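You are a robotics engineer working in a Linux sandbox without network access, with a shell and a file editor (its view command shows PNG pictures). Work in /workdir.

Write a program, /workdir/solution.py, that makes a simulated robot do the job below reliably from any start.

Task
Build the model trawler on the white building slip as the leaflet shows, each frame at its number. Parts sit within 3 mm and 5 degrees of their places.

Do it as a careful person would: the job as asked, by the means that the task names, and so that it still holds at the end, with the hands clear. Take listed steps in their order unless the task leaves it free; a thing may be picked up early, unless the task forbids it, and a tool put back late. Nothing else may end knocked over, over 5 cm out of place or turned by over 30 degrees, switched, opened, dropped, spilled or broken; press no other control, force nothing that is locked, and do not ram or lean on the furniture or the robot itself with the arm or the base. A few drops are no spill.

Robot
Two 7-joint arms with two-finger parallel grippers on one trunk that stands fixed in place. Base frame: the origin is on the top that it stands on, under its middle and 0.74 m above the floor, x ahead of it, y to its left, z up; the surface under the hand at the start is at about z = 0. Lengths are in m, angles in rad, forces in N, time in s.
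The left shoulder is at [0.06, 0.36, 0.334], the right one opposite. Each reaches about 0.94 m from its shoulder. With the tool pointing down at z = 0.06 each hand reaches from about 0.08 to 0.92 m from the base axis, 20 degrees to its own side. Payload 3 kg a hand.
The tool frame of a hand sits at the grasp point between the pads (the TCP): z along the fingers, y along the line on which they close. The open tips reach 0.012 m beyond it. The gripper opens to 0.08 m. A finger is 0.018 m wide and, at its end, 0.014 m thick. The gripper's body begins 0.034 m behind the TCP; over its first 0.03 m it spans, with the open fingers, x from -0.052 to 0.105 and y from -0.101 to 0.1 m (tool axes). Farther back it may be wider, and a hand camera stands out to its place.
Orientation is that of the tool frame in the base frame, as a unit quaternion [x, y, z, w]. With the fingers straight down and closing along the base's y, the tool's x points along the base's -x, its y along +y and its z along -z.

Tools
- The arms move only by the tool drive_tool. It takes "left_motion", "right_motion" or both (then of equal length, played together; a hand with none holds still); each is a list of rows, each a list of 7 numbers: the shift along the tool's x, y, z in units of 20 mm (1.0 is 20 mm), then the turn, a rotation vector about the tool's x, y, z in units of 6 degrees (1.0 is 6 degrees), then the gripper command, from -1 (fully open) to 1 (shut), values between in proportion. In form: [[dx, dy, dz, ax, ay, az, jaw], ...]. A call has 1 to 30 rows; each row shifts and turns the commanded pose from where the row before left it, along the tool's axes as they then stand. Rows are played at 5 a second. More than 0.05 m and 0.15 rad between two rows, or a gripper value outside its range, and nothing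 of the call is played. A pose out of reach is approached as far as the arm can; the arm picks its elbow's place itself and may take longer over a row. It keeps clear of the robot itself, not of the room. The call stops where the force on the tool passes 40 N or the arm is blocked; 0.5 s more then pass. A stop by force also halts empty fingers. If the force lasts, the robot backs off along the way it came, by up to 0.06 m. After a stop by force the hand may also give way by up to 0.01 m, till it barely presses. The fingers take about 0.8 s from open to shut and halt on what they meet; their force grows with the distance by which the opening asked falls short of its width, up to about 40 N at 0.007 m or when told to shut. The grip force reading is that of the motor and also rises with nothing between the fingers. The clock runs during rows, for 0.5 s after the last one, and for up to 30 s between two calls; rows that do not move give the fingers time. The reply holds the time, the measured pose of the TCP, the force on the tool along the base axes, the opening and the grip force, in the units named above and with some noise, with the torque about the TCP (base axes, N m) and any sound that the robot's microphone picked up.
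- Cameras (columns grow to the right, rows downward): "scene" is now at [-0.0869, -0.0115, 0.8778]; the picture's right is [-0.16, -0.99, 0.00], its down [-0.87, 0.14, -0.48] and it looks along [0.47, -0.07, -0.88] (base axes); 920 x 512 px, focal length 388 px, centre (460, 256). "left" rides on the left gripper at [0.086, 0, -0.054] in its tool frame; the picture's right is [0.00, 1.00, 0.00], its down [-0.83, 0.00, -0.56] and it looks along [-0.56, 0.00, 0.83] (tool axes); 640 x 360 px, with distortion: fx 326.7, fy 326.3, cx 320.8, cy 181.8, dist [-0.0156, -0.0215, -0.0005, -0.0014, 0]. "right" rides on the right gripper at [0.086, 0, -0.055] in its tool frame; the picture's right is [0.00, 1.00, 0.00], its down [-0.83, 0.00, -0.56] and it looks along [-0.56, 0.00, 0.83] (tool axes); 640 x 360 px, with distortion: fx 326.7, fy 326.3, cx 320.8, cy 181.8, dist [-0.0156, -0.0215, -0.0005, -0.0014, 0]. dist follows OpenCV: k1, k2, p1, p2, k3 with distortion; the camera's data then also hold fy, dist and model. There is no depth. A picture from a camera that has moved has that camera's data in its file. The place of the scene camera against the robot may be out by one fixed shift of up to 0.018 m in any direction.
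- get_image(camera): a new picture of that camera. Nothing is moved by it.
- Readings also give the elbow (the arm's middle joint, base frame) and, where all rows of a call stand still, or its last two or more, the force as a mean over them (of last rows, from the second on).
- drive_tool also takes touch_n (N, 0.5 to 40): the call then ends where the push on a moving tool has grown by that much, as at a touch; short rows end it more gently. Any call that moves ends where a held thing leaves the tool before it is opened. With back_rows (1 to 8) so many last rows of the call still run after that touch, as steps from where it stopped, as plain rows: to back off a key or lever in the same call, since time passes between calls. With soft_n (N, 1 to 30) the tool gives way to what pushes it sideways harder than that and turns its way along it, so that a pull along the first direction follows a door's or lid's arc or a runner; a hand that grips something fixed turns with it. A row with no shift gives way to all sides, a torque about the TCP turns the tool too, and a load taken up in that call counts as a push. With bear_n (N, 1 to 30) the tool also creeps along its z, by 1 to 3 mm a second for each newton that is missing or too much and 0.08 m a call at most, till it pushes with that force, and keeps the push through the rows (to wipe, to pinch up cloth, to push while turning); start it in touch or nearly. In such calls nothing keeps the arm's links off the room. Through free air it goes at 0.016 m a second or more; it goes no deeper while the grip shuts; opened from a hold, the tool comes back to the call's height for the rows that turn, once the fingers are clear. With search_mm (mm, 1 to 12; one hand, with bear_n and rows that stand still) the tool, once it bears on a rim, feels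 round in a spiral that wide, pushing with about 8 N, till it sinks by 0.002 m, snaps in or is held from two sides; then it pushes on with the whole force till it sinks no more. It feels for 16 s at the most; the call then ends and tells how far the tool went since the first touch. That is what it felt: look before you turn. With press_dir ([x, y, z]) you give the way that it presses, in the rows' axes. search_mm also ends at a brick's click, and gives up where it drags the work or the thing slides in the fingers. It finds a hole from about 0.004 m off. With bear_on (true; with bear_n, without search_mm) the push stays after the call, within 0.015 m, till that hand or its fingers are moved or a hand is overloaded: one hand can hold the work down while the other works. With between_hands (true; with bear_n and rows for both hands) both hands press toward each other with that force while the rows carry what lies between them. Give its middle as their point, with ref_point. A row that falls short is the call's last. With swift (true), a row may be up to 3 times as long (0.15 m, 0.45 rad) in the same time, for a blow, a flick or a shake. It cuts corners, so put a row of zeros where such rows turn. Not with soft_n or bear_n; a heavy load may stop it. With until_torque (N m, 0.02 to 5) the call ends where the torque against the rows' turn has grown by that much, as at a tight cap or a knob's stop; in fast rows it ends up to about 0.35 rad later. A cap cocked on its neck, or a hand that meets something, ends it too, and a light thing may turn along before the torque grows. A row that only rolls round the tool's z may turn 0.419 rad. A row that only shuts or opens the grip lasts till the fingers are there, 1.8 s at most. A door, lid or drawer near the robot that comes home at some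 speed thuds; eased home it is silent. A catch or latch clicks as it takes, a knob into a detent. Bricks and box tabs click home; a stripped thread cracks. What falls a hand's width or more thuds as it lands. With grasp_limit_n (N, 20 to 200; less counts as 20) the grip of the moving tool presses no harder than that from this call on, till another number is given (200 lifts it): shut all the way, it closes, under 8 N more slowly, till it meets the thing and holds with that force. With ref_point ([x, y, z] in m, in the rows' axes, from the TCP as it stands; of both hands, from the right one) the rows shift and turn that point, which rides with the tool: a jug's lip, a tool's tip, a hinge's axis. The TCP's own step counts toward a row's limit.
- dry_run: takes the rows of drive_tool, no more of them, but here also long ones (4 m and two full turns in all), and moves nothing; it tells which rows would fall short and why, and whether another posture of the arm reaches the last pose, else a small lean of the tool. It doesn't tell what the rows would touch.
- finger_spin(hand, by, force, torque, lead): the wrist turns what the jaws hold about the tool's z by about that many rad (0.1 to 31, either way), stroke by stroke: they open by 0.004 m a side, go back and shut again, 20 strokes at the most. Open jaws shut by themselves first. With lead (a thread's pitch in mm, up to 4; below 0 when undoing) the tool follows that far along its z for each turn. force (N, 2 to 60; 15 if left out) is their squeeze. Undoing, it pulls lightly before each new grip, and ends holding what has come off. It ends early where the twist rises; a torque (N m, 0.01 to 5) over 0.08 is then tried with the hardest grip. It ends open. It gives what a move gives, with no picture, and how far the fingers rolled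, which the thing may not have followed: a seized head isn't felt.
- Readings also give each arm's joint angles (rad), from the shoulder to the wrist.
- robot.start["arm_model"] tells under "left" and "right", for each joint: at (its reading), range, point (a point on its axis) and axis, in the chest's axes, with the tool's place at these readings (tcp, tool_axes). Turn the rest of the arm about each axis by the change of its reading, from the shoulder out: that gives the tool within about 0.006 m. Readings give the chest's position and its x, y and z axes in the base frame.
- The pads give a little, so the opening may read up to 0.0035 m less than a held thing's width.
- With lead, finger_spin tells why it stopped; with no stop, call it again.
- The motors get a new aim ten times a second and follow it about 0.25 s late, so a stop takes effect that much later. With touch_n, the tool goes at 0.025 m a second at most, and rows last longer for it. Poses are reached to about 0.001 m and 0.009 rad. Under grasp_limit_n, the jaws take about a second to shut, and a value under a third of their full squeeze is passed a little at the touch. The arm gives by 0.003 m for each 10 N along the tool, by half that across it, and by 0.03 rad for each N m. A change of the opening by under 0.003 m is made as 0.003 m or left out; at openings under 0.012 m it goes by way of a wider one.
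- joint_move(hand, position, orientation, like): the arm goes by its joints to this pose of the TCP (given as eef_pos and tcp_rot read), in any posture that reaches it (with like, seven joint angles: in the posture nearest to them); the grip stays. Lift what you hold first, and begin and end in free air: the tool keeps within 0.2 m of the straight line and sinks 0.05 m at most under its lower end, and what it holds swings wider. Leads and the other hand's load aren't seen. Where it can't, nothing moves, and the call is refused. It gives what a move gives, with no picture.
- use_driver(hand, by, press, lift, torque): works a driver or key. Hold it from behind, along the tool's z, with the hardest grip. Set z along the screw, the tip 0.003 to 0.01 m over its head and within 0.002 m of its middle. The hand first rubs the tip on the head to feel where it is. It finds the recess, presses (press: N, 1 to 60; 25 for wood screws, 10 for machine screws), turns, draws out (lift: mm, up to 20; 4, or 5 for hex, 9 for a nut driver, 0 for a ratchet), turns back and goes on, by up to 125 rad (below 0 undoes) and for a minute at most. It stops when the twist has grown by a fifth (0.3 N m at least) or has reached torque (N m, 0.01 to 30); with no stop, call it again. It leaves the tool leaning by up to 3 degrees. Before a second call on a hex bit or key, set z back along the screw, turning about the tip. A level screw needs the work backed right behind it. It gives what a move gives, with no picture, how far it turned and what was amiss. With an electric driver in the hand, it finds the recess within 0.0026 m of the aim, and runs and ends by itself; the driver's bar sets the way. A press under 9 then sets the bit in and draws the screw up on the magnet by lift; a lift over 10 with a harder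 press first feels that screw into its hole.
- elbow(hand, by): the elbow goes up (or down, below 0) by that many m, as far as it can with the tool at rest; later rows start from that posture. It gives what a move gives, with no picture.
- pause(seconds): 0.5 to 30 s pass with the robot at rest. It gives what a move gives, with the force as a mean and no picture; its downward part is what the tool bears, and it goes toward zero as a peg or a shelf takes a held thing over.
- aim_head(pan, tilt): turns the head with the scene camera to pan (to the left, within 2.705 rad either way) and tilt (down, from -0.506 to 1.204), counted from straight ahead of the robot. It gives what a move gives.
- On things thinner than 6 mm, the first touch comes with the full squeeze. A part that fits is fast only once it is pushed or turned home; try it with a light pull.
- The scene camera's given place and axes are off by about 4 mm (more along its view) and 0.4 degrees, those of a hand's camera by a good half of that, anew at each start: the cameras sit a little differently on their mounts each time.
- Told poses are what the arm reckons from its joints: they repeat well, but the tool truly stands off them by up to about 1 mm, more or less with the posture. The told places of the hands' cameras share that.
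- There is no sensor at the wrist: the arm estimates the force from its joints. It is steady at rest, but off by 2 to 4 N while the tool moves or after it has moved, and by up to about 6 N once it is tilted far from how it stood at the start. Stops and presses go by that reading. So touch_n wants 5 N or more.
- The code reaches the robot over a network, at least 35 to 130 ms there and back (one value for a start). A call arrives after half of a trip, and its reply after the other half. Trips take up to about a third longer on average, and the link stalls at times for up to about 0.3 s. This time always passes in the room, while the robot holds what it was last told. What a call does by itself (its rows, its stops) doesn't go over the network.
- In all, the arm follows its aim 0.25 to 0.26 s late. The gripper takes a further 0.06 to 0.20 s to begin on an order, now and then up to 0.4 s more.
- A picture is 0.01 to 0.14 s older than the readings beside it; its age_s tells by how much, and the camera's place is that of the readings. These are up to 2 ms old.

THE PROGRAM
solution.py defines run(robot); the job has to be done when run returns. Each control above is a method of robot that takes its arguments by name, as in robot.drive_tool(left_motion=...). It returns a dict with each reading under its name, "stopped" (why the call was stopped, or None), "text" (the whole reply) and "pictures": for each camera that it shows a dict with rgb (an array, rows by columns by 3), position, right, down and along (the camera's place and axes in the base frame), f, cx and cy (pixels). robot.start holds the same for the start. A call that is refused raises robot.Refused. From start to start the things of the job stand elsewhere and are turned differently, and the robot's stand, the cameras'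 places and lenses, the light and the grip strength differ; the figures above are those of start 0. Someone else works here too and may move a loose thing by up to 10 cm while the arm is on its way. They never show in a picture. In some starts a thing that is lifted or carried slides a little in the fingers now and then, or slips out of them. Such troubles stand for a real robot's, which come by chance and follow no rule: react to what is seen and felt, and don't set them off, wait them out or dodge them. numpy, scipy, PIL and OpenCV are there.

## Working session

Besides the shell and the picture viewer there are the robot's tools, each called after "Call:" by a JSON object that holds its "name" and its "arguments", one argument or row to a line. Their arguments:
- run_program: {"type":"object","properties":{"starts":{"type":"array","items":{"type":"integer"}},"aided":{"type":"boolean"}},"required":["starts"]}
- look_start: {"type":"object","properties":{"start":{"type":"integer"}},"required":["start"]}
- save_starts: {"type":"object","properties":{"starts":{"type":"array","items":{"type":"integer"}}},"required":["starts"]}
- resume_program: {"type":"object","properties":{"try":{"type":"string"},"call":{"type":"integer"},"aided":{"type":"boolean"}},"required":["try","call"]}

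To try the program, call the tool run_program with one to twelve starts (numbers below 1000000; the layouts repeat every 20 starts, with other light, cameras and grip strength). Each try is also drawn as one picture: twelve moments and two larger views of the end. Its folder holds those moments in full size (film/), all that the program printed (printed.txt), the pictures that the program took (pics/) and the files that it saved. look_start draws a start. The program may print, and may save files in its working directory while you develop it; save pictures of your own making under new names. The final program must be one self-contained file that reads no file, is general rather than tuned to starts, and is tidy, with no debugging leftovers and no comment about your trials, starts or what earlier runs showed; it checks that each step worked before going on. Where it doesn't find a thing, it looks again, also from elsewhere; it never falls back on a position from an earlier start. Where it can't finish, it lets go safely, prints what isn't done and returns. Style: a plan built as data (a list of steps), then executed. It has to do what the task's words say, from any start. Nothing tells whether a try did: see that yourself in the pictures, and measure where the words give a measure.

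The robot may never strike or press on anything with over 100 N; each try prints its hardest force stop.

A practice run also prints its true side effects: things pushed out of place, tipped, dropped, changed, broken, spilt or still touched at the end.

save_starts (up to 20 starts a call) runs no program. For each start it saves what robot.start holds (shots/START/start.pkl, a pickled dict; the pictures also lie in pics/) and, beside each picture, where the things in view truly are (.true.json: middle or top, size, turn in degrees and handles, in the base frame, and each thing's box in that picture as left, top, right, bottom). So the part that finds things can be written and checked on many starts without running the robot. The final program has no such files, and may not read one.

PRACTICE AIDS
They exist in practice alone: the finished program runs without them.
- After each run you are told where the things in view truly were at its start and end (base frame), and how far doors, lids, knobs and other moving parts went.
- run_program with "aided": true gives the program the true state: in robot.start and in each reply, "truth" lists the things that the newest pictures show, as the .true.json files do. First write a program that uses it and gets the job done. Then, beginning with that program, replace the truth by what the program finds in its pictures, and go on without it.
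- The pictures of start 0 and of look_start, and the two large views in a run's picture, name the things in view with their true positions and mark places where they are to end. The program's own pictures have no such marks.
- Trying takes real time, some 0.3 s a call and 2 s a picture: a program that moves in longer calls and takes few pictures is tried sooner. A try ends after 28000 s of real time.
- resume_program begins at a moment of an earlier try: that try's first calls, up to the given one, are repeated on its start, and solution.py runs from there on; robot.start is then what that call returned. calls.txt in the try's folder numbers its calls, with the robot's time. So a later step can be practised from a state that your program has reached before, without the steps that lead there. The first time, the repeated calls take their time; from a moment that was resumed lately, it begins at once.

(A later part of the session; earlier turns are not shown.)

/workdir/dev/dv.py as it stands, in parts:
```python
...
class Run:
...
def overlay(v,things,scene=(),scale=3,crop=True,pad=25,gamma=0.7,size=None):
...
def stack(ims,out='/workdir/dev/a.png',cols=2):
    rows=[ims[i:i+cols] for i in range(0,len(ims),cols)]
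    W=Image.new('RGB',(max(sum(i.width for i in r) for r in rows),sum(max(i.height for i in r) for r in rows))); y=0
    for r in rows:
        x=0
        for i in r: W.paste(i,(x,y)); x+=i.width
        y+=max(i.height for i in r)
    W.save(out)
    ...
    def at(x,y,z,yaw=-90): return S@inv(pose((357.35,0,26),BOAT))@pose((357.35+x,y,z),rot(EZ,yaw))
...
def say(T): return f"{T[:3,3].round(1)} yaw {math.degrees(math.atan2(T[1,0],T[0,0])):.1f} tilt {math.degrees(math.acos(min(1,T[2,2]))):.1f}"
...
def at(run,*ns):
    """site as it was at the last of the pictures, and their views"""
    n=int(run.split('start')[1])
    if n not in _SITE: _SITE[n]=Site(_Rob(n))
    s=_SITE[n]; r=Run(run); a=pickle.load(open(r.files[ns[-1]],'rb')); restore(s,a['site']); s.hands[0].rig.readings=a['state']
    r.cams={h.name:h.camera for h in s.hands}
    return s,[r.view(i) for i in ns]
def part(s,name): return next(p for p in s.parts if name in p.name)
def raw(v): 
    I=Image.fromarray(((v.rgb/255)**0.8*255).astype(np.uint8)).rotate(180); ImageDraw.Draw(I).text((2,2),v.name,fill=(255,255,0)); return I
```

Call:
{"name": "run_program", "arguments": {
  "starts": [0,2,3,13,15,16,1,5],
  "aided": true
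}}

```text
start 0: the program ran to its end; ended at 551 s after 312 calls; force stops 0; side effects: none; picture: runs/014_start0/film.png
truly, at the start (base frame, m): plywood keel middle [0.269, -0.018, 0.044], turned -90.0 degrees; hull frame middle [0.357, 0.26, 0.042], turned 0.0 degrees; hull frame middle [0.297, -0.28, 0.038], turned 0.0 degrees; hull frame middle [0.477, 0.26, 0.036], turned 0.0 degrees; hull frame middle [0.417, -0.28, 0.036], turned 0.0 degrees; hull frame middle [0.297, 0.26, 0.036], turned 0.0 degrees; hull frame middle [0.357, -0.28, 0.036], turned 0.0 degrees; hull frame middle [0.417, 0.26, 0.037], turned 0.0 degrees; brown stringer middle [0.217, 0.125, 0.02], turned -90.0 degrees; brown stringer middle [0.217, -0.145, 0.02], turned -90.0 degrees; aft deck middle [0.475, 0.09, 0.031], turned -90.0 degrees; fore deck middle [0.475, -0.109, 0.02], turned -90.0 degrees; trawler wheelhouse middle [0.554, -0.275, 0.025], turned 135.0 degrees; trawler mast middle [0.487, -0.325, 0.055], turned -90.0 degrees; leaflet middle [0.644, -0.002, 0.133], turned -89.0 degrees; building slip middle [0.357, 0.0, 0.023], turned -90.0 degrees
truly, at the end (base frame, m): plywood keel middle [0.357, -0.018, 0.06], turned -90.0 degrees; hull frame middle [0.357, 0.11, 0.068], turned -90.0 degrees; hull frame middle [0.357, 0.07, 0.064], turned -90.0 degrees; hull frame middle [0.357, 0.03, 0.062], turned -90.0 degrees; hull frame middle [0.357, -0.01, 0.062], turned 90.0 degrees; hull frame middle [0.357, -0.05, 0.062], turned 90.0 degrees; hull frame middle [0.357, -0.09, 0.062], turned 90.0 degrees; hull frame middle [0.357, -0.13, 0.063], turned -90.0 degrees; brown stringer middle [0.336, 0.011, 0.081], turned -90.0 degrees; brown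 stringer middle [0.378, 0.009, 0.081], turned -90.0 degrees; aft deck middle [0.357, 0.067, 0.107], turned -90.0 degrees; fore deck middle [0.357, -0.095, 0.096], turned -90.0 degrees; trawler wheelhouse middle [0.555, -0.275, 0.025], turned 135.0 degrees; trawler mast middle [0.487, -0.325, 0.055], turned -90.0 degrees
seat the port stringer: the port stringer does not sit in its place
seat the port stringer: there is no grasp that takes the port stringer to its seat
seat the wheelhouse: there is no grasp that takes the wheelhouse to its seat
seat the wheelhouse: there is no grasp that takes the wheelhouse to its seat
seat the wheelhouse: there is no grasp that takes the wheelhouse to its seat
seat the wheelhouse: there is no grasp that takes the wheelhouse to its seat
seat the wheelhouse: there is no grasp that takes the wheelhouse to its seat
seat the wheelhouse: there is no grasp that takes the wheelhouse to its seat
Not done: seat the wheelhouse; seat the mast

start 2: the program ran to its end; ended at 527 s after 292 calls; force stops 0; side effects: none; picture: runs/014_start2/film.png
truly, at the start (base frame, m): plywood keel middle [0.269, 0.083, 0.044], turned -90.0 degrees; hull frame middle [0.357, 0.36, 0.042], turned 0.0 degrees; hull frame middle [0.297, -0.18, 0.038], turned 0.0 degrees; hull frame middle [0.477, 0.36, 0.036], turned 0.0 degrees; hull frame middle [0.417, -0.18, 0.036], turned 0.0 degrees; hull frame middle [0.297, 0.36, 0.036], turned 0.0 degrees; hull frame middle [0.357, -0.18, 0.036], turned 0.0 degrees; hull frame middle [0.417, 0.36, 0.037], turned 0.0 degrees; brown stringer middle [0.217, 0.225, 0.02], turned -90.0 degrees; brown stringer middle [0.217, -0.045, 0.02], turned -90.0 degrees; aft deck middle [0.475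, 0.19, 0.031], turned -90.0 degrees; fore deck middle [0.475, -0.009, 0.02], turned -90.0 degrees; trawler wheelhouse middle [0.519, -0.308, 0.025], turned 71.0 degrees; trawler mast middle [0.487, -0.225, 0.055], turned -90.0 degrees; leaflet middle [0.642, 0.09, 0.133], turned -90.0 degrees; building slip middle [0.357, 0.1, 0.023], turned -90.0 degrees
truly, at the end (base frame, m): plywood keel middle [0.357, 0.083, 0.06], turned -90.0 degrees; hull frame middle [0.357, 0.21, 0.068], turned -90.0 degrees; hull frame middle [0.357, 0.17, 0.064], turned 89.0 degrees; hull frame middle [0.357, 0.13, 0.062], turned -90.0 degrees; hull frame middle [0.357, 0.09, 0.062], turned -90.0 degrees; hull frame middle [0.357, 0.051, 0.062], turned 90.0 degrees; hull frame middle [0.357, 0.01, 0.062], turned 90.0 degrees; aft deck middle [0.357, 0.167, 0.107], turned -90.0 degrees; fore deck middle [0.357, 0.006, 0.096], turned -90.0 degrees; trawler wheelhouse middle [0.357, 0.149, 0.123], turned -90.0 degrees; trawler mast middle [0.357, -0.012, 0.134], turned -61.0 degrees
The trawler is built.

start 3: the program ran to its end; ended at 522 s after 288 calls; force stops 0; side effects: none; picture: runs/014_start3/film.png
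truly, at the start (base frame, m): plywood keel middle [0.269, 0.082, 0.044], turned -90.0 degrees; hull frame middle [0.357, 0.36, 0.042], turned 0.0 degrees; hull frame middle [0.297, -0.18, 0.038], turned 0.0 degrees; hull frame middle [0.477, 0.36, 0.036], turned 0.0 degrees; hull frame middle [0.417, -0.18, 0.036], turned 0.0 degrees; hull frame middle [0.297, 0.36, 0.036], turned 0.0 degrees; hull frame middle [0.357, -0.18, 0.036], turned 0.0 degrees; hull frame middle [0.417, 0.36, 0.037], turned 0.0 degrees; brown stringer middle [0.217, 0.225, 0.02], turned -90.0 degrees; brown stringer middle [0.217, -0.045, 0.02], turned -90.0 degrees; aft deck middle [0.475, 0.19, 0.031], turned -90.0 degrees; fore deck middle [0.475, -0.009, 0.02], turned -90.0 degrees; trawler wheelhouse middle [0.401, -0.327, 0.02], turned 95.0 degrees; trawler mast middle [0.487, -0.225, 0.055], turned -90.0 degrees; leaflet middle [0.644, 0.105, 0.133], turned -90.0 degrees; building slip middle [0.357, 0.1, 0.023], turned -90.0 degrees
truly, at the end (base frame, m): plywood keel middle [0.357, 0.083, 0.06], turned -90.0 degrees; hull frame middle [0.357, 0.21, 0.068], turned -92.0 degrees; hull frame middle [0.357, 0.17, 0.064], turned 90.0 degrees; hull frame middle [0.357, 0.13, 0.062], turned -91.0 degrees; hull frame middle [0.357, 0.09, 0.062], turned 89.0 degrees; hull frame middle [0.357, 0.05, 0.062], turned 88.0 degrees; aft deck middle [0.357, 0.168, 0.107], turned -90.0 degrees; fore deck middle [0.357, 0.006, 0.096], turned -90.0 degrees; trawler wheelhouse middle [0.357, 0.15, 0.123], turned -90.0 degrees; trawler mast middle [0.357, -0.013, 0.134], turned -25.0 degrees
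The trawler is built.

start 13: the program ran to its end; ended at 479 s after 270 calls; force stops 0; side effects: none; picture: runs/014_start13/film.png
truly, at the start (base frame, m): plywood keel middle [0.269, -0.118, 0.044], turned -90.0 degrees; hull frame middle [0.357, 0.16, 0.042], turned 0.0 degrees; hull frame middle [0.297, -0.38, 0.038], turned 0.0 degrees; hull frame middle [0.477, 0.16, 0.036], turned 0.0 degrees; hull frame middle [0.417, -0.38, 0.036], turned 0.0 degrees; hull frame middle [0.297, 0.16, 0.036], turned 0.0 degrees; hull frame middle [0.357, -0.38, 0.036], turned 0.0 degrees; hull frame middle [0.417, 0.16, 0.037], turned 0.0 degrees; brown stringer middle [0.217, 0.025, 0.02], turned -90.0 degrees; brown stringer middle [0.217, -0.245, 0.02], turned -90.0 degrees; aft deck middle [0.475, -0.01, 0.031], turned -90.0 degrees; fore deck middle [0.475, -0.209, 0.02], turned -90.0 degrees; trawler wheelhouse middle [0.477, -0.506, 0.025], turned 148.0 degrees; trawler mast middle [0.487, -0.425, 0.055], turned -90.0 degrees; leaflet middle [0.644, -0.069, 0.133], turned -89.0 degrees; building slip middle [0.357, -0.1, 0.023], turned -90.0 degrees
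truly, at the end (base frame, m): plywood keel middle [0.358, -0.117, 0.06], turned -90.0 degrees; hull frame middle [0.358, 0.01, 0.068], turned -90.0 degrees; hull frame middle [0.358, -0.03, 0.064], turned 90.0 degrees; hull frame middle [0.358, -0.07, 0.062], turned 90.0 degrees; hull frame middle [0.358, -0.11, 0.062], turned -90.0 degrees; hull frame middle [0.358, -0.15, 0.062], turned -90.0 degrees; hull frame middle [0.358, -0.19, 0.062], turned 90.0 degrees; hull frame middle [0.358, -0.23, 0.063], turned -90.0 degrees; aft deck middle [0.359, -0.033, 0.107], turned -90.0 degrees; fore deck middle [0.358, -0.194, 0.096], turned -90.0 degrees; trawler wheelhouse middle [0.359, -0.05, 0.123], turned -90.0 degrees; trawler mast middle [0.358, -0.212, 0.134], turned -44.0 degrees
The trawler is built.

start 15: the program ran to its end; ended at 549 s after 299 calls; force stops 0; side effects: none; picture: runs/014_start15/film.png
truly, at the start (base frame, m): plywood keel middle [0.269, -0.067, 0.044], turned -90.0 degrees; hull frame middle [0.357, 0.21, 0.042], turned 0.0 degrees; hull frame middle [0.297, -0.33, 0.038], turned 0.0 degrees; hull frame middle [0.477, 0.21, 0.036], turned 0.0 degrees; hull frame middle [0.417, -0.33, 0.036], turned 0.0 degrees; hull frame middle [0.297, 0.21, 0.036], turned 0.0 degrees; hull frame middle [0.357, -0.33, 0.036], turned 0.0 degrees; hull frame middle [0.417, 0.21, 0.037], turned 0.0 degrees; brown stringer middle [0.217, -0.195, 0.02], turned -90.0 degrees; aft deck middle [0.475, 0.04, 0.031], turned -90.0 degrees; fore deck middle [0.475, -0.159, 0.02], turned -90.0 degrees; trawler wheelhouse middle [0.339, -0.421, 0.029], turned -76.0 degrees; trawler mast middle [0.487, -0.375, 0.055], turned -90.0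 degrees; leaflet middle [0.642, -0.06, 0.133], turned -90.0 degrees; building slip middle [0.357, -0.05, 0.023], turned -90.0 degrees; trawler kit board middle [0.357, -0.06, 0.025], turned -90.0 degrees
truly, at the end (base frame, m): plywood keel middle [0.357, -0.067, 0.06], turned -90.0 degrees; hull frame middle [0.357, 0.06, 0.068], turned 90.0 degrees; hull frame middle [0.357, 0.02, 0.064], turned -90.0 degrees; hull frame middle [0.357, -0.02, 0.062], turned 90.0 degrees; hull frame middle [0.357, -0.06, 0.062], turned -90.0 degrees; hull frame middle [0.357, -0.1, 0.062], turned -90.0 degrees; hull frame middle [0.357, -0.14, 0.062], turned 90.0 degrees; hull frame middle [0.357, -0.179, 0.063], turned 90.0 degrees; brown stringer middle [0.378, -0.039, 0.081], turned -90.0 degrees; aft deck middle [0.358, 0.018, 0.107], turned -90.0 degrees; fore deck middle [0.358, -0.144, 0.096], turned -90.0 degrees; trawler wheelhouse middle [0.358, 0.0, 0.123], turned -90.0 degrees; trawler mast middle [0.358, -0.163, 0.134], turned -3.0 degrees; leaflet middle [0.636, 0.4, 0.913], turned -90.0 degrees; leaflet middle [0.636, -0.476, 0.913], turned -90.0 degrees
The trawler is built.

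start 16: the program ran to its end; ended at 543 s after 311 calls; force stops 0; side effects: none; picture: runs/014_start16/film.png
truly, at the start (base frame, m): plywood keel middle [0.269, 0.032, 0.044], turned -90.0 degrees; hull frame middle [0.357, 0.31, 0.042], turned 0.0 degrees; hull frame middle [0.297, -0.23, 0.038], turned 0.0 degrees; hull frame middle [0.477, 0.31, 0.036], turned 0.0 degrees; hull frame middle [0.417, -0.23, 0.036], turned 0.0 degrees; hull frame middle [0.297, 0.31, 0.036], turned 0.0 degrees; hull frame middle [0.357, -0.23, 0.036], turned 0.0 degrees; hull frame middle [0.417, 0.31, 0.037], turned 0.0 degrees; brown stringer middle [0.217, 0.175, 0.02], turned -90.0 degrees; brown stringer middle [0.217, -0.095, 0.02], turned -90.0 degrees; aft deck middle [0.475, 0.14, 0.031], turned -90.0 degrees; fore deck middle [0.475, -0.059, 0.02], turned -90.0 degrees; trawler wheelhouse middle [0.536, -0.282, 0.029], turned -114.0 degrees; trawler mast middle [0.487, -0.275, 0.055], turned -90.0 degrees; leaflet middle [0.642, 0.04, 0.133], turned -90.0 degrees
truly, at the end (base frame, m): plywood keel middle [0.357, 0.032, 0.06], turned -90.0 degrees; hull frame middle [0.357, 0.04, 0.062], turned 90.0 degrees; hull frame middle [0.357, 0.0, 0.062], turned 90.0 degrees; hull frame middle [0.357, -0.04, 0.062], turned -90.0 degrees; hull frame middle [0.357, -0.08, 0.063], turned -90.0 degrees; aft deck middle [0.357, 0.117, 0.107], turned -90.0 degrees; fore deck middle [0.356, -0.045, 0.096], turned -90.0 degrees; trawler wheelhouse middle [0.357, 0.1, 0.123], turned -90.0 degrees; trawler mast middle [0.356, -0.063, 0.134], turned -80.0 degrees
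seat the port stringer: the port stringer does not sit in its place
seat the mast: the mast does not sit in its place
The trawler is built.

start 1: the program ran to its end; ended at 489 s after 272 calls; force stops 0; side effects: none; picture: runs/014_start1/film.png
truly, at the start (base frame, m): plywood keel middle [0.269, -0.018, 0.044], turned -90.0 degrees; hull frame middle [0.357, 0.26, 0.042], turned 0.0 degrees; hull frame middle [0.297, -0.28, 0.038], turned 0.0 degrees; hull frame middle [0.477, 0.26, 0.036], turned 0.0 degrees; hull frame middle [0.417, -0.28, 0.036], turned 0.0 degrees; hull frame middle [0.297, 0.26, 0.036], turned 0.0 degrees; hull frame middle [0.357, -0.28, 0.036], turned 0.0 degrees; hull frame middle [0.417, 0.26, 0.037], turned 0.0 degrees; brown stringer middle [0.217, 0.125, 0.02], turned -90.0 degrees; brown stringer middle [0.217, -0.145, 0.02], turned -90.0 degrees; aft deck middle [0.475, 0.09, 0.031], turned -90.0 degrees; fore deck middle [0.475, -0.109, 0.02], turned -90.0 degrees; trawler wheelhouse middle [0.502, -0.277, 0.029], turned -130.0 degrees; trawler mast middle [0.487, -0.325, 0.055], turned -90.0 degrees; leaflet middle [0.642, -0.01, 0.133], turned -90.0 degrees; building slip middle [0.357, 0.0, 0.023], turned -90.0 degrees
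truly, at the end (base frame, m): plywood keel middle [0.357, -0.017, 0.06], turned -90.0 degrees; hull frame middle [0.356, 0.11, 0.068], turned -90.0 degrees; hull frame middle [0.356, 0.071, 0.064], turned -90.0 degrees; hull frame middle [0.356, 0.03, 0.062], turned 90.0 degrees; hull frame middle [0.356, -0.01, 0.062], turned 90.0 degrees; hull frame middle [0.356, -0.05, 0.062], turned -90.0 degrees; hull frame middle [0.357, -0.09, 0.062], turned 90.0 degrees; hull frame middle [0.357, -0.129, 0.063], turned -90.0 degrees; brown stringer middle [0.378, 0.01, 0.081], turned -90.0 degrees; aft deck middle [0.356, 0.068, 0.107], turned -90.0 degrees; fore deck middle [0.356, -0.094, 0.096], turned -90.0 degrees; trawler wheelhouse middle [0.356, 0.05, 0.123], turned -90.0 degrees; trawler mast middle [0.355, -0.113, 0.134], turned 96.0 degrees
The trawler is built.

start 5: the program ran to its end; ended at 531 s after 286 calls; force stops 0; side effects: none; picture: runs/014_start5/film.png
truly, at the start (base frame, m): plywood keel middle [0.269, 0.082, 0.044], turned -90.0 degrees; hull frame middle [0.357, 0.36, 0.042], turned 0.0 degrees; hull frame middle [0.297, -0.18, 0.038], turned 0.0 degrees; hull frame middle [0.477, 0.36, 0.036], turned 0.0 degrees; hull frame middle [0.417, -0.18, 0.036], turned 0.0 degrees; hull frame middle [0.297, 0.36, 0.036], turned 0.0 degrees; hull frame middle [0.357, -0.18, 0.036], turned 0.0 degrees; hull frame middle [0.417, 0.36, 0.037], turned 0.0 degrees; brown stringer middle [0.217, 0.225, 0.02], turned -90.0 degrees; brown stringer middle [0.217, -0.045, 0.02], turned -90.0 degrees; aft deck middle [0.475, 0.19, 0.031], turned -90.0 degrees; fore deck middle [0.475, -0.009, 0.02], turned -90.0 degrees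; trawler wheelhouse middle [0.371, -0.287, 0.029], turned 54.0 degrees; trawler mast middle [0.487, -0.225, 0.055], turned -90.0 degrees; leaflet middle [0.644, 0.02, 0.133], turned -90.0 degrees; building slip middle [0.357, 0.1, 0.023], turned -90.0 degrees
truly, at the end (base frame, m): plywood keel middle [0.357, 0.083, 0.06], turned -90.0 degrees; hull frame middle [0.357, 0.21, 0.068], turned -90.0 degrees; hull frame middle [0.357, 0.17, 0.064], turned 90.0 degrees; hull frame middle [0.357, 0.13, 0.062], turned -90.0 degrees; hull frame middle [0.357, 0.09, 0.062], turned -90.0 degrees; aft deck middle [0.358, 0.168, 0.107], turned -90.0 degrees; fore deck middle [0.357, 0.006, 0.096], turned -90.0 degrees; trawler wheelhouse middle [0.358, 0.15, 0.123], turned -90.0 degrees; trawler mast middle [0.357, -0.013, 0.134], turned -122.0 degrees
The trawler is built.
```

```bash
cd /workdir/dev; python3 lg.py 014 | cut -c1-420
```

```text
== 014_start0
#28 keel: R SUSP14(0.64>0.79 [-0.6 0.1 1.1] -1.1deg) >>inspect_load MEAST16(0.73>0.70 [-1.1 0.8 0.0] -0.03deg) 
#178 port stringer: L UNSEATED44(0.63, 0.88, '[0.6 0.1 1.6 0.6 -0.3 0.1]') !!#198/44 the port stringer does not sit in its place !!#206/48 there is no grasp that takes the port stringer to its seat 
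#269 wheelhouse: !!#269/63 there is no grasp that takes the wheelhouse to its seat !!#278/67 there is no grasp that takes the wheelhouse to its seat !!#286/71 there is no grasp that takes the wheelhouse to its seat !!#294/75 there is no grasp that takes the wheelhouse to its seat !!#302/79 there is no grasp that takes the wheelhouse to its seat !!#310/83 there is no grasp that takes the wheelhouse to its seat 
#310 take the hands away: >>set_down t=551
== 014_start1
#271 take the hands away: >>set_down t=489
== 014_start13
#218 fore deck: L hull?51(0.47, 0.89) T0 
#269 take the hands away: >>set_down t=479
== 014_start15
#59 frame 2: L SUSP20(0.59>0.75 [0.2 0.6 -0.7] -3.08deg) >>inspect_load MEAST22(0.56>0.72 [0.3 0.2 -1.1] -2.74deg) T25 S. 
#101 frame 4: R SUSP29(0.73>0.80 [-1.4 0.5 0.8] 2.01deg) >>inspect_load MEAST31(0.61>0.76 [-1.4 0.3 1.6] 1.42deg) T1 
#254 wheelhouse: R T7 T7 T7 T6 T7 T7 T7 T6 T0 
#298 take the hands away: >>set_down t=549
== 014_start16
#29 keel: R SUSP14(0.76>0.86 [-0.4 0.1 1.0] -1.11deg) >>inspect_load MEAST16(0.73>0.74 [-0.7 0.8 0.5] 0.deg) 
#165 port stringer: R UNSEATED44(0.7, 0.91, '[0.6 0.5 0.8 -0.9 -1.3 -0.3]') !!#188/44 the port stringer does not sit in its place 
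#265 mast: R UNSEATED65(0.28, 0.27, '[0.5 0.4 0.0 -0.3 1.0 0.1]') UNSEATED67(0.25, 0.07, '[-0.1 -0.1 -0.5 0.5 -0.3 -0.0]') !!#284/67 the mast does not sit in its place L T4 
#309 take the hands away: >>set_down t=543
== 014_start2
#248 wheelhouse: R whee?53(0.47, 0.8) SUSP54(0.31>0.44 [-0.8 0.3 -2.2] 3.85deg) >>inspect_load !!#259/54 joint_move was refused: it found no way there; nothing moved MEAST56(0.32>0.52 [-0.5 0.9 -2.9] 4.06deg>0.52 [-0.1 0.1 -0.1] 0.13deg) 
#290 take the hands away: >>set_down t=527
== 014_start3
#193 starboard stringer: R hull?46(0.47, 0.94) 
#246 wheelhouse: R PLAN_PUT=no >>hand_over MEAST57(0.59>0.61 [0.6 -1.0 0.5] 1.03deg) 
#287 take the hands away: >>set_down t=522
== 014_start5
#285 take the hands away: >>set_down t=531
```

View /workdir/runs/014_start3/film.png

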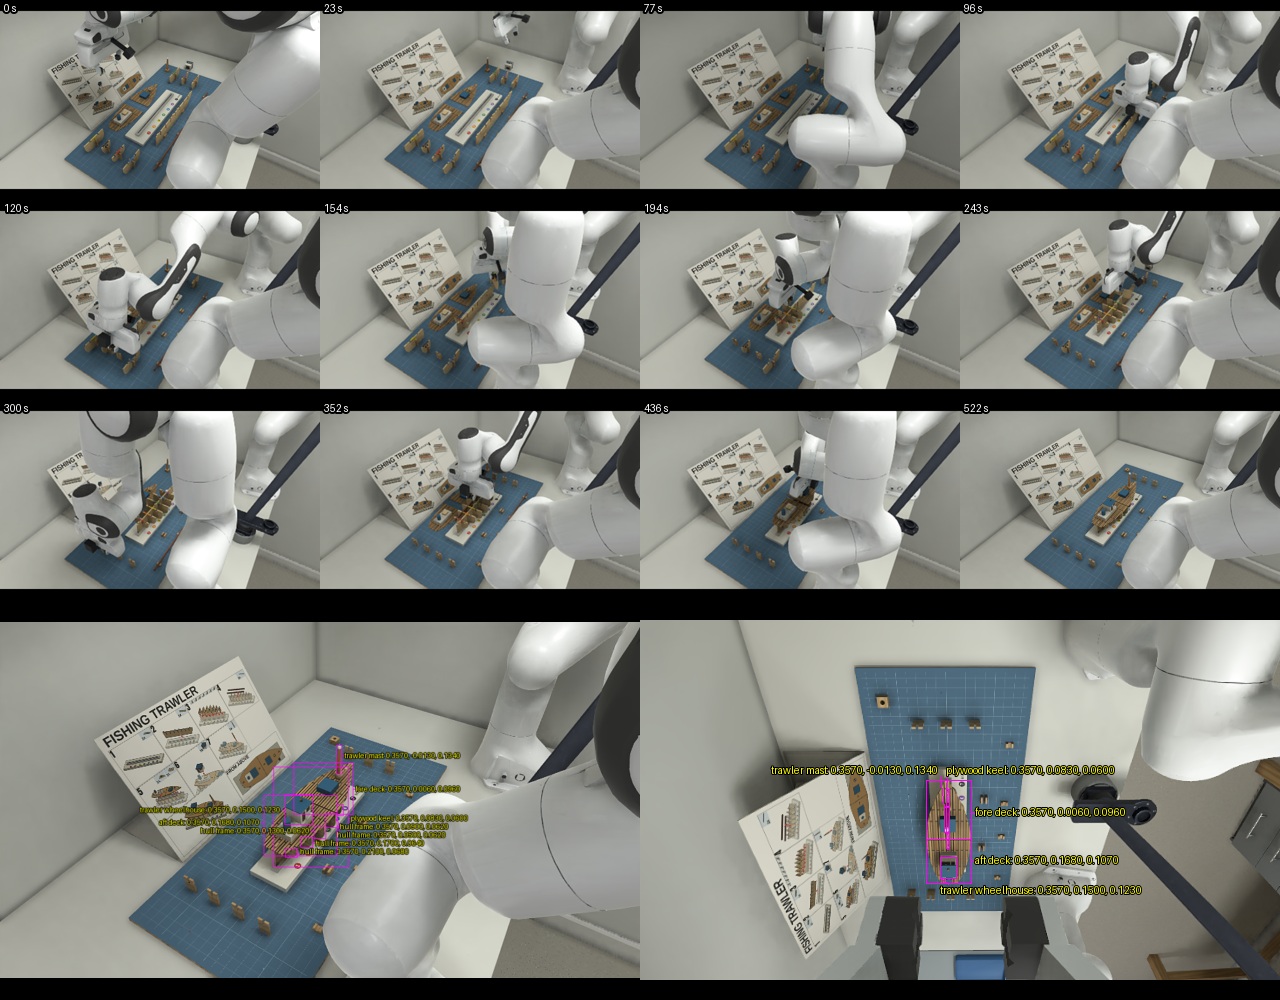

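```bash
cd /workdir/dev; export OMP_NUM_THREADS=1 OPENBLAS_NUM_THREADS=1; sed -n '/STEP seat the mast/,$p' ../runs/014_start16/log.txt | cut -c1-190 | sed 's/  */ /g' | grep -v "FIT slip" | head -62
cat > z1.py <<'EOF'
from dv import *
s,vs=at('014_start0',66,67); p=part(s,'wheel'); print(say(p.pose),say(s.leaflet.pose),say(part(s,'mast').pose))
ims=[overlay(v,[p,s.leaflet,part(s,'mast')],crop=False,scale=1) for v in vs]
s,vs=at('014_start16',64,65,66,67); ims+=[raw(v) for v in vs]
stack(ims)
EOF
python3 z1.py
```

```text
#265 t462 === STEP seat the mast
#265 t462 PLAN mast [ 486.2 -276.3 72.5] yaw 147.7 tilt 0.0 right at [0. 0. 8.] x [0.87 0.5 0. ] z [ 0. 0. -1.] cost 1.20 open 35.0
#266 t467 j r [ 486.2 -276.3 131.9] err [ 0.1 -0.5 -0.4] [-0.1 -0. -0. ] F [0.8 0.5 0.9] w56.2 
#267 t468 grip (np.float64(35.0),) 35.3 0.1 F [ 0.5 -0.2 0.4]
#268 t468 SNAP 63 right pick_up TRUE mast d[ 1. 1.2 -1. ] yaw -90.0 tilt 0 TRUE keel d[-0.3 -0.2 0.4] yaw -90.0 tilt 0
#268 t468 FIT mast s0.59 m0.94 n137 d [ 0.61 1.09 -0.05 -0.03 -0.09 -0.28] [ 486.6 -275.1 55.9] yaw -0.3 tilt 0.1
#269 t471 dT r [ 486.8 -275.2 80.4] err [0.1 0.5 0.3] [-0.1 0.1 0.3] F [0.8 0.3 1.6] w35.3 
#270 t472 grip (0,) 7.6 28.0 F [0.9 0.5 1.5]
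#271 t475 d r [ 486.8 -275.2 145.7] err [-0.4 0.2 0.4] [-0.1 -0. -0.2] F [ 0.4 -1.3 -0.8] w7.6 
#271 t475 PLAN_PUT 25.0
#271 t475 PLAN_PUT 25.0
#272 t478 j r [357.9 -62.8 196.9] err [-0.2 0.1 0. ] [0. 0.3 0.1] F [ 2. 0. -1.3] w7.6 
#273 t478 SNAP 64 right seat TRUE mast d[-0.3 -0.2 -0.2] yaw -147.0 tilt 1 TRUE keel d[-0.3 -0.2 0.4] yaw -90.0 tilt 0
#273 t478 LOAD 1 s0.52 m0.96 n95 merit 0.51 off 0.7 d [-0.13 -0.45 0.15] [ 0.02 -0.38 -0. ]
#273 t478 LOAD 1 s0.53 m0.95 n93 merit 0.52 off 2.1 d [-0.43 0.03 1.92] [-0.01 0.58 -0. ]
#273 t478 SITS_AS_GRIPPED True
#273 t478 FIT hull s0.60 m0.94 n394 d [-0.11 -0.06 -0.15 -0.25 -0.02 0.04] [357. 50. 25.9] yaw -90.1 tilt 0.6
#273 t478 FIT fore deck s0.72 m0.96 n343 d [-0.61 0.06 -0.01 0. -0.02 -0.09] [357.1 50.6 25.9] yaw -90.2 tilt 0.6
#274 t480 dT r [358.8 -62.7 180.9] err [-0.1 0.1 -0.2] [-0.2 0. 0.1] F [ 1.8 -0.5 0.5] w7.6 
#275 t482 dT r [358.6 -62.7 158.4] err [ 0.2 -0.5 0.6] [-0.2 0. -0.1] F [ 0. -0.3 2.6] w7.6 
#275 t482 INSERT True
#275 t482 >> let_go
#276 t484 d r [356.9 -63.2 160.2] err [ 0.1 -0.2 -0.2] [-0.2 0.2 -0. ] F [ 0.3 0.3 -0.3] w7.6 
#277 t484 grip (np.float64(25.0),) 24.8 0.0 F [ 0.4 -0.6 0. ]
#278 t487 d r [356.9 -63.2 213.8] err [-0.2 -0.3 0.2] [-0.2 0.2 -0.1] F [ 0.7 0.2 -1.8] w24.8 
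#279 t487 SNAP 65 right install TRUE mast d[ 9.4 -1.1 44.7] yaw -146.0 tilt 1 TRUE keel d[ 2. -1.1 0.7] yaw -90.0 tilt 3
#279 t487 FIT hull s0.52 m0.59 n493 d [-0. 0.1 0. -3.29 -0.01 0.02] [357.4 50.1 26. ] yaw -90.1 tilt 3.2
#279 t487 FIT fore deck s0.72 m0.94 n323 d [-0.02 -0.03 0. -0. -0.01 0.02] [357.3 50.1 26. ] yaw -90.1 tilt 3.2
#279 t487 FIT mast s0.28 m0.27 n136 d [ 0.48 0.4 0. -0.3 1.03 0.06] [363.8 -63.1 135.2] yaw 0.1 tilt 1.1
#279 t487 IS_SEATED False
#280 t488 j r [360.2 -58. 231.3] err [-0.3 -0.2 0.4] [-0.1 0.1 -0.2] F [ 1.4 -0.9 -1.2] w24.8 
#281 t490 grip (80.0,) 79.9 0.1 F [ 1.5 -0.8 -0.3]
#282 t490 SNAP 66 right confirm TRUE mast d[-34.3 10.5 -39.2] yaw 96.0 tilt 87 TRUE keel d[-0.2 -0.6 -0.4] yaw -90.0 tilt 3
#283 t493 j r [357.2 -65.1 231.3] err [-0.1 -0.2 -0.1] [-0. -0.1 -0.1] F [1.1 0.7 0.6] w79.9 
#284 t493 SNAP 67 right confirm TRUE mast d[-34.3 10.5 -39.2] yaw 96.0 tilt 87 TRUE keel d[-0.2 -0.6 -0.4] yaw -90.0 tilt 3
#284 t493 FIT hull s0.52 m0.67 n1192 d [-0.01 -0.11 -0.02 0.07 -0.01 0.06] [357.3 49.8 26.1] yaw -90.1 tilt 3.1
#284 t493 FIT fore deck s0.71 m0.93 n669 d [ 0.09 0.02 -0.05 -0. 0.01 0.05] [357.3 49.7 26. ] yaw -90.0 tilt 3.1
#284 t493 FIT mast s0.25 m0.07 n226 d [-0.05 -0.15 -0.54 0.48 -0.3 -0.03] [363.2 -64. 134.7] yaw -0.0 tilt 0.6
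#284 t493 IS_SEATED False
#284 t493 !!TROUBLE the mast does not sit in its place
#285 t495 j r [318. 27.2 192.2] err [-0.8 -0. 0.3] [-0.2 -0.1 0.1] F [ 1. -0.7 0.5] w79.9 
#286 t495 SNAP 68 right check_board TRUE mast d[-34.3 10.9 -39.2] yaw 96.0 tilt 87 TRUE keel d[-0.1 -0.2 -0.4] yaw -90.0 tilt 3
#287 t498 j r [368.7 6.2 192.2] err [-0.2 0. -0.4] [-0.2 0.1 -0.1] F [-0.3 0.7 0.2] w79.9 
#288 t498 SNAP 69 right check_board TRUE mast d[-34.3 10.9 -39.2] yaw 96.0 tilt 87 TRUE keel d[-0.1 -0.2 -0.4] yaw -90.0 tilt 3
#288 t498 FIT hull s0.91 m0.81 n999 d [-0.09 0.65 -0.06 0. 0. -0.02] [357.7 49.9 26. ] yaw -90.2 tilt 0.1
#288 t498 FIT hull s0.68 m0.72 n1376 d [ 0.02 0.02 -0.09 -0.35 0.03 0.05] [357.6 49.9 26. ] yaw -90.1 tilt 3.5
#289 t500 j r [363.3 -70.2 231.3] err [-0.3 -0.2 0.5] [ 0.1 -0.1 -0.1] F [1.2 0.6 0.6] w79.9 
#290 t500 SNAP 70 right examine TRUE mast d[-34.3 10.9 -39.2] yaw 96.0 tilt 87 TRUE keel d[-0.6 -0.4 -0.4] yaw -90.0 tilt 3
#291 t503 j r [357.2 -65.5 231.3] err [0.1 0. 0.1] [ 0. -0.3 0.1] F [0.9 0.2 0.2] w79.9 
#292 t503 SNAP 71 right examine TRUE mast d[-34.3 10.9 -39.2] yaw 96.0 tilt 87 TRUE keel d[-0.6 -0.4 -0.4] yaw -90.0 tilt 3
#292 t503 IDENT mast 1.2s s0.79 m0.85 n231 [313.2 -55.2 95.8] yaw 97.1 tilt 86.3 | s0.78 m0.86 n228 [313.4 -55.1 95.6] yaw -82.0 tilt 86.6 | s0.77 m0.85 n229 [313.3 -55.1 95.5] yaw -146.2
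#292 t503 PLAN mast [313.2 -55.2 95.8] yaw 97.1 tilt 86.3 left at [0. 0. 8.] x [-0. -1. -0.] z [ 0. 0. -1.] cost 1.20 open 35.0
#293 t510 j r [ 330.1 -350. 639. ] err [-0.1 0.2 -0.1] [-0. -0.2 0.2] F [ 2. 0.4 -0.2] w79.9 
#294 t513 j l [305.3 -56.4 142.2] err [-0.3 0.2 -0.1] [ 0. 0.2 -0.1] F [ 1.3 1.3 -0.1] w50.0 
#295 t514 grip (np.float64(35.0),) 35.3 0.1 F [ 1.2 1.2 -0.2]
#296 t514 SNAP 72 left pick_up TRUE mast d[-0.4 -0.5 1.2] yaw 96.0 tilt 87 TRUE keel d[-0.6 -0.4 -0.4] yaw -90.0 tilt 3
#296 t514 FIT mast s0.76 m0.95 n79 d [-0.67 -1.02 0.03 0. -0.01 -0.19] [328.8 -53.5 94.8] yaw -0.2 tilt 0.0
#297 t517 dT l [304.6 -57.3 96.4] err [-0.2 -0.1 0.5] [-0.1 0.2 0.1] F [-1.3 0.6 0.3] w35.3 
#298 t518 grip (0,) 7.6 27.8 F [-1.2 0.6 0.5]
#299 t520 d l [304.6 -57.3 142.2] err [-0.2 0.3 0.5] [0. 0.1 0.1] F [ 0.4 0.5 -1.7] w7.6 
#299 t520 PLAN_PUT 25.0
#299 t520 PLAN_PUT 25.0
[ 554.6 -276.    23.1] yaw 135.1 tilt 15.8 [542.2  -3.6   1.4] yaw 3.2 tilt 28.0 [ 487.1 -326.1   72.3] yaw 42.0 tilt 0.1
```

View /workdir/dev/a.png

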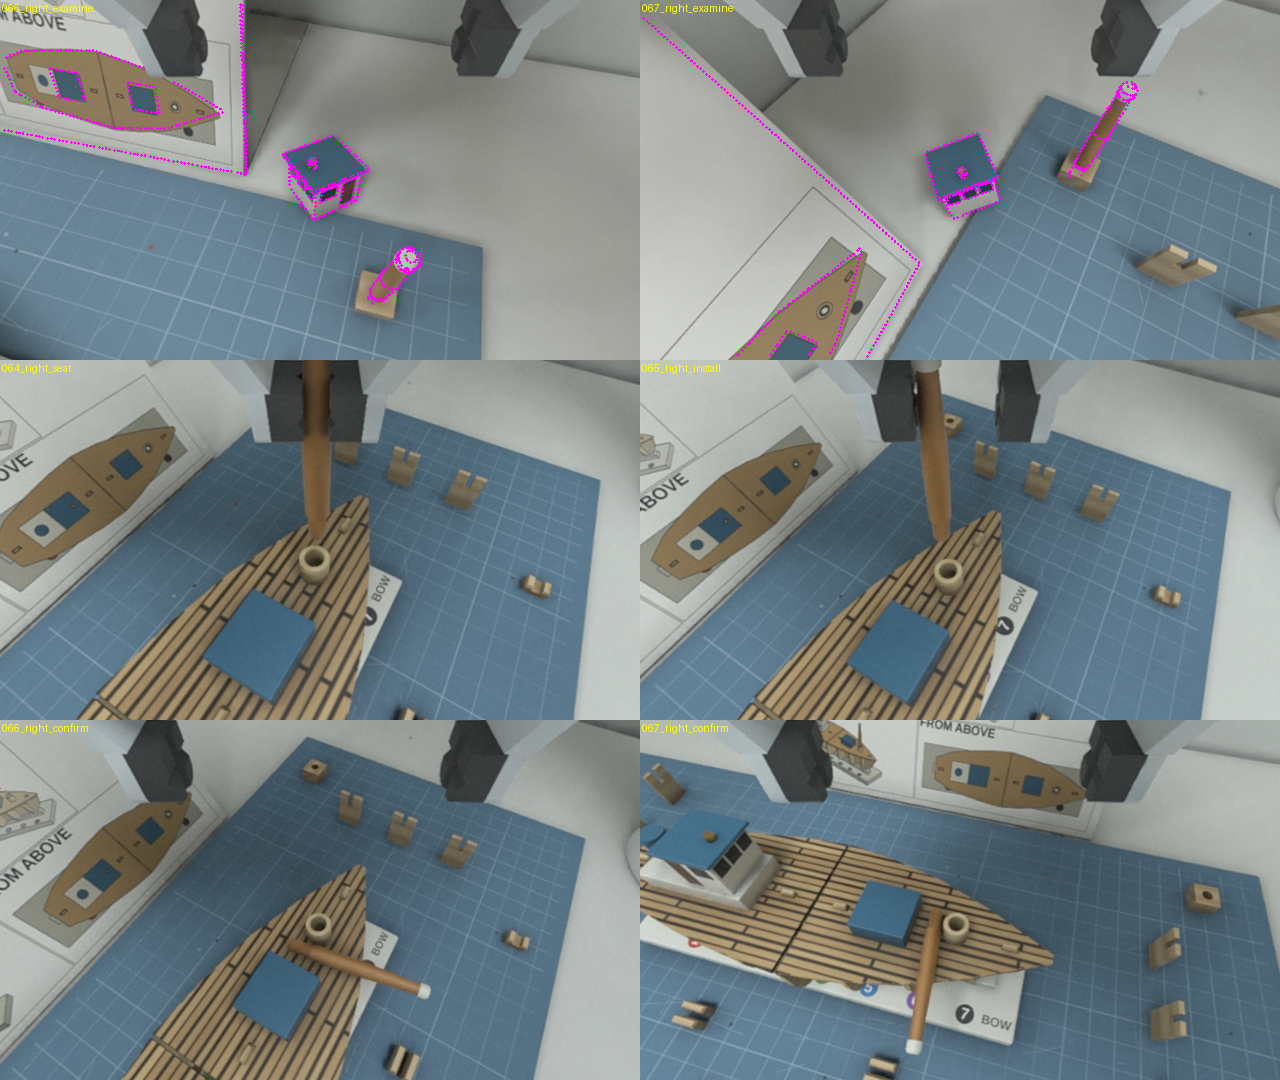

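```bash
cd /workdir/dev; export OMP_NUM_THREADS=1 OPENBLAS_NUM_THREADS=1; grep -h "PLAN mast" ../runs/01[34]*/log.txt | cut -c1-170 | sed 's/  */ /g'
cat > z1.py <<'EOF'
from dv import *
s,vs=at('014_start16',63,64,65,72,73,74); ims=[raw(v).crop((220,0,420,130)).resize((600,390),Image.BICUBIC).point(lambda x:int(255*(x/255)**0.6)) for v in vs]
stack(ims)
EOF
python3 z1.py
```

```text
#341 t608 PLAN mast [ 487.4 -225.5 72.4] yaw 25.0 tilt 0.1 right at [0. 0. 8.] x [0. 1. 0.] z [ 0. 0. -1.] cost 1.20 open 35.0
#321 t589 PLAN mast [ 487.2 -225.5 72.3] yaw -100.6 tilt 0.0 right at [0. 0. 8.] x [ 0.5 -0.87 0. ] z [ 0. 0. -1.] cost 1.20 open 35.0
#257 t455 PLAN mast [ 486.4 -325.1 72.6] yaw 173.8 tilt 0.1 right at [0. 0. 8.] x [-0.5 0.87 0. ] z [ 0. 0. -1.] cost 1.20 open 35.0
#255 t449 PLAN mast [ 486.9 -424.7 72.5] yaw 73.9 tilt 0.0 right at [0. 0. 8.] x [-0. -0.98 -0.17] z [ 0. 0.17 -0.98] cost 1.60 open 35.0
#284 t518 PLAN mast [ 487. -375.3 72.5] yaw 33.0 tilt 0.1 right at [0. 0. 8.] x [0.5 0.87 0. ] z [ 0. 0. -1.] cost 1.20 open 35.0
#265 t462 PLAN mast [ 486.2 -276.3 72.5] yaw 147.7 tilt 0.0 right at [0. 0. 8.] x [0.87 0.5 0. ] z [ 0. 0. -1.] cost 1.20 open 35.0
#292 t503 PLAN mast [313.2 -55.2 95.8] yaw 97.1 tilt 86.3 left at [0. 0. 8.] x [-0. -1. -0.] z [ 0. 0. -1.] cost 1.20 open 35.0
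#276 t499 PLAN mast [ 486.7 -225.8 72.5] yaw 146.2 tilt 0.1 right at [0. 0. 8.] x [-1. 0. 0.] z [ 0. 0. -1.] cost 1.20 open 35.0
#272 t492 PLAN mast [ 487.1 -225.7 72.6] yaw 24.8 tilt 0.0 right at [0. 0. 8.] x [-0.5 -0.87 -0. ] z [ 0. 0. -1.] cost 1.20 open 35.0
#270 t499 PLAN mast [ 486.9 -225.5 72.4] yaw 150.5 tilt 0.0 right at [0. 0. 8.] x [0.5 0.87 0. ] z [ 0. 0. -1.] cost 1.20 open 35.0
```

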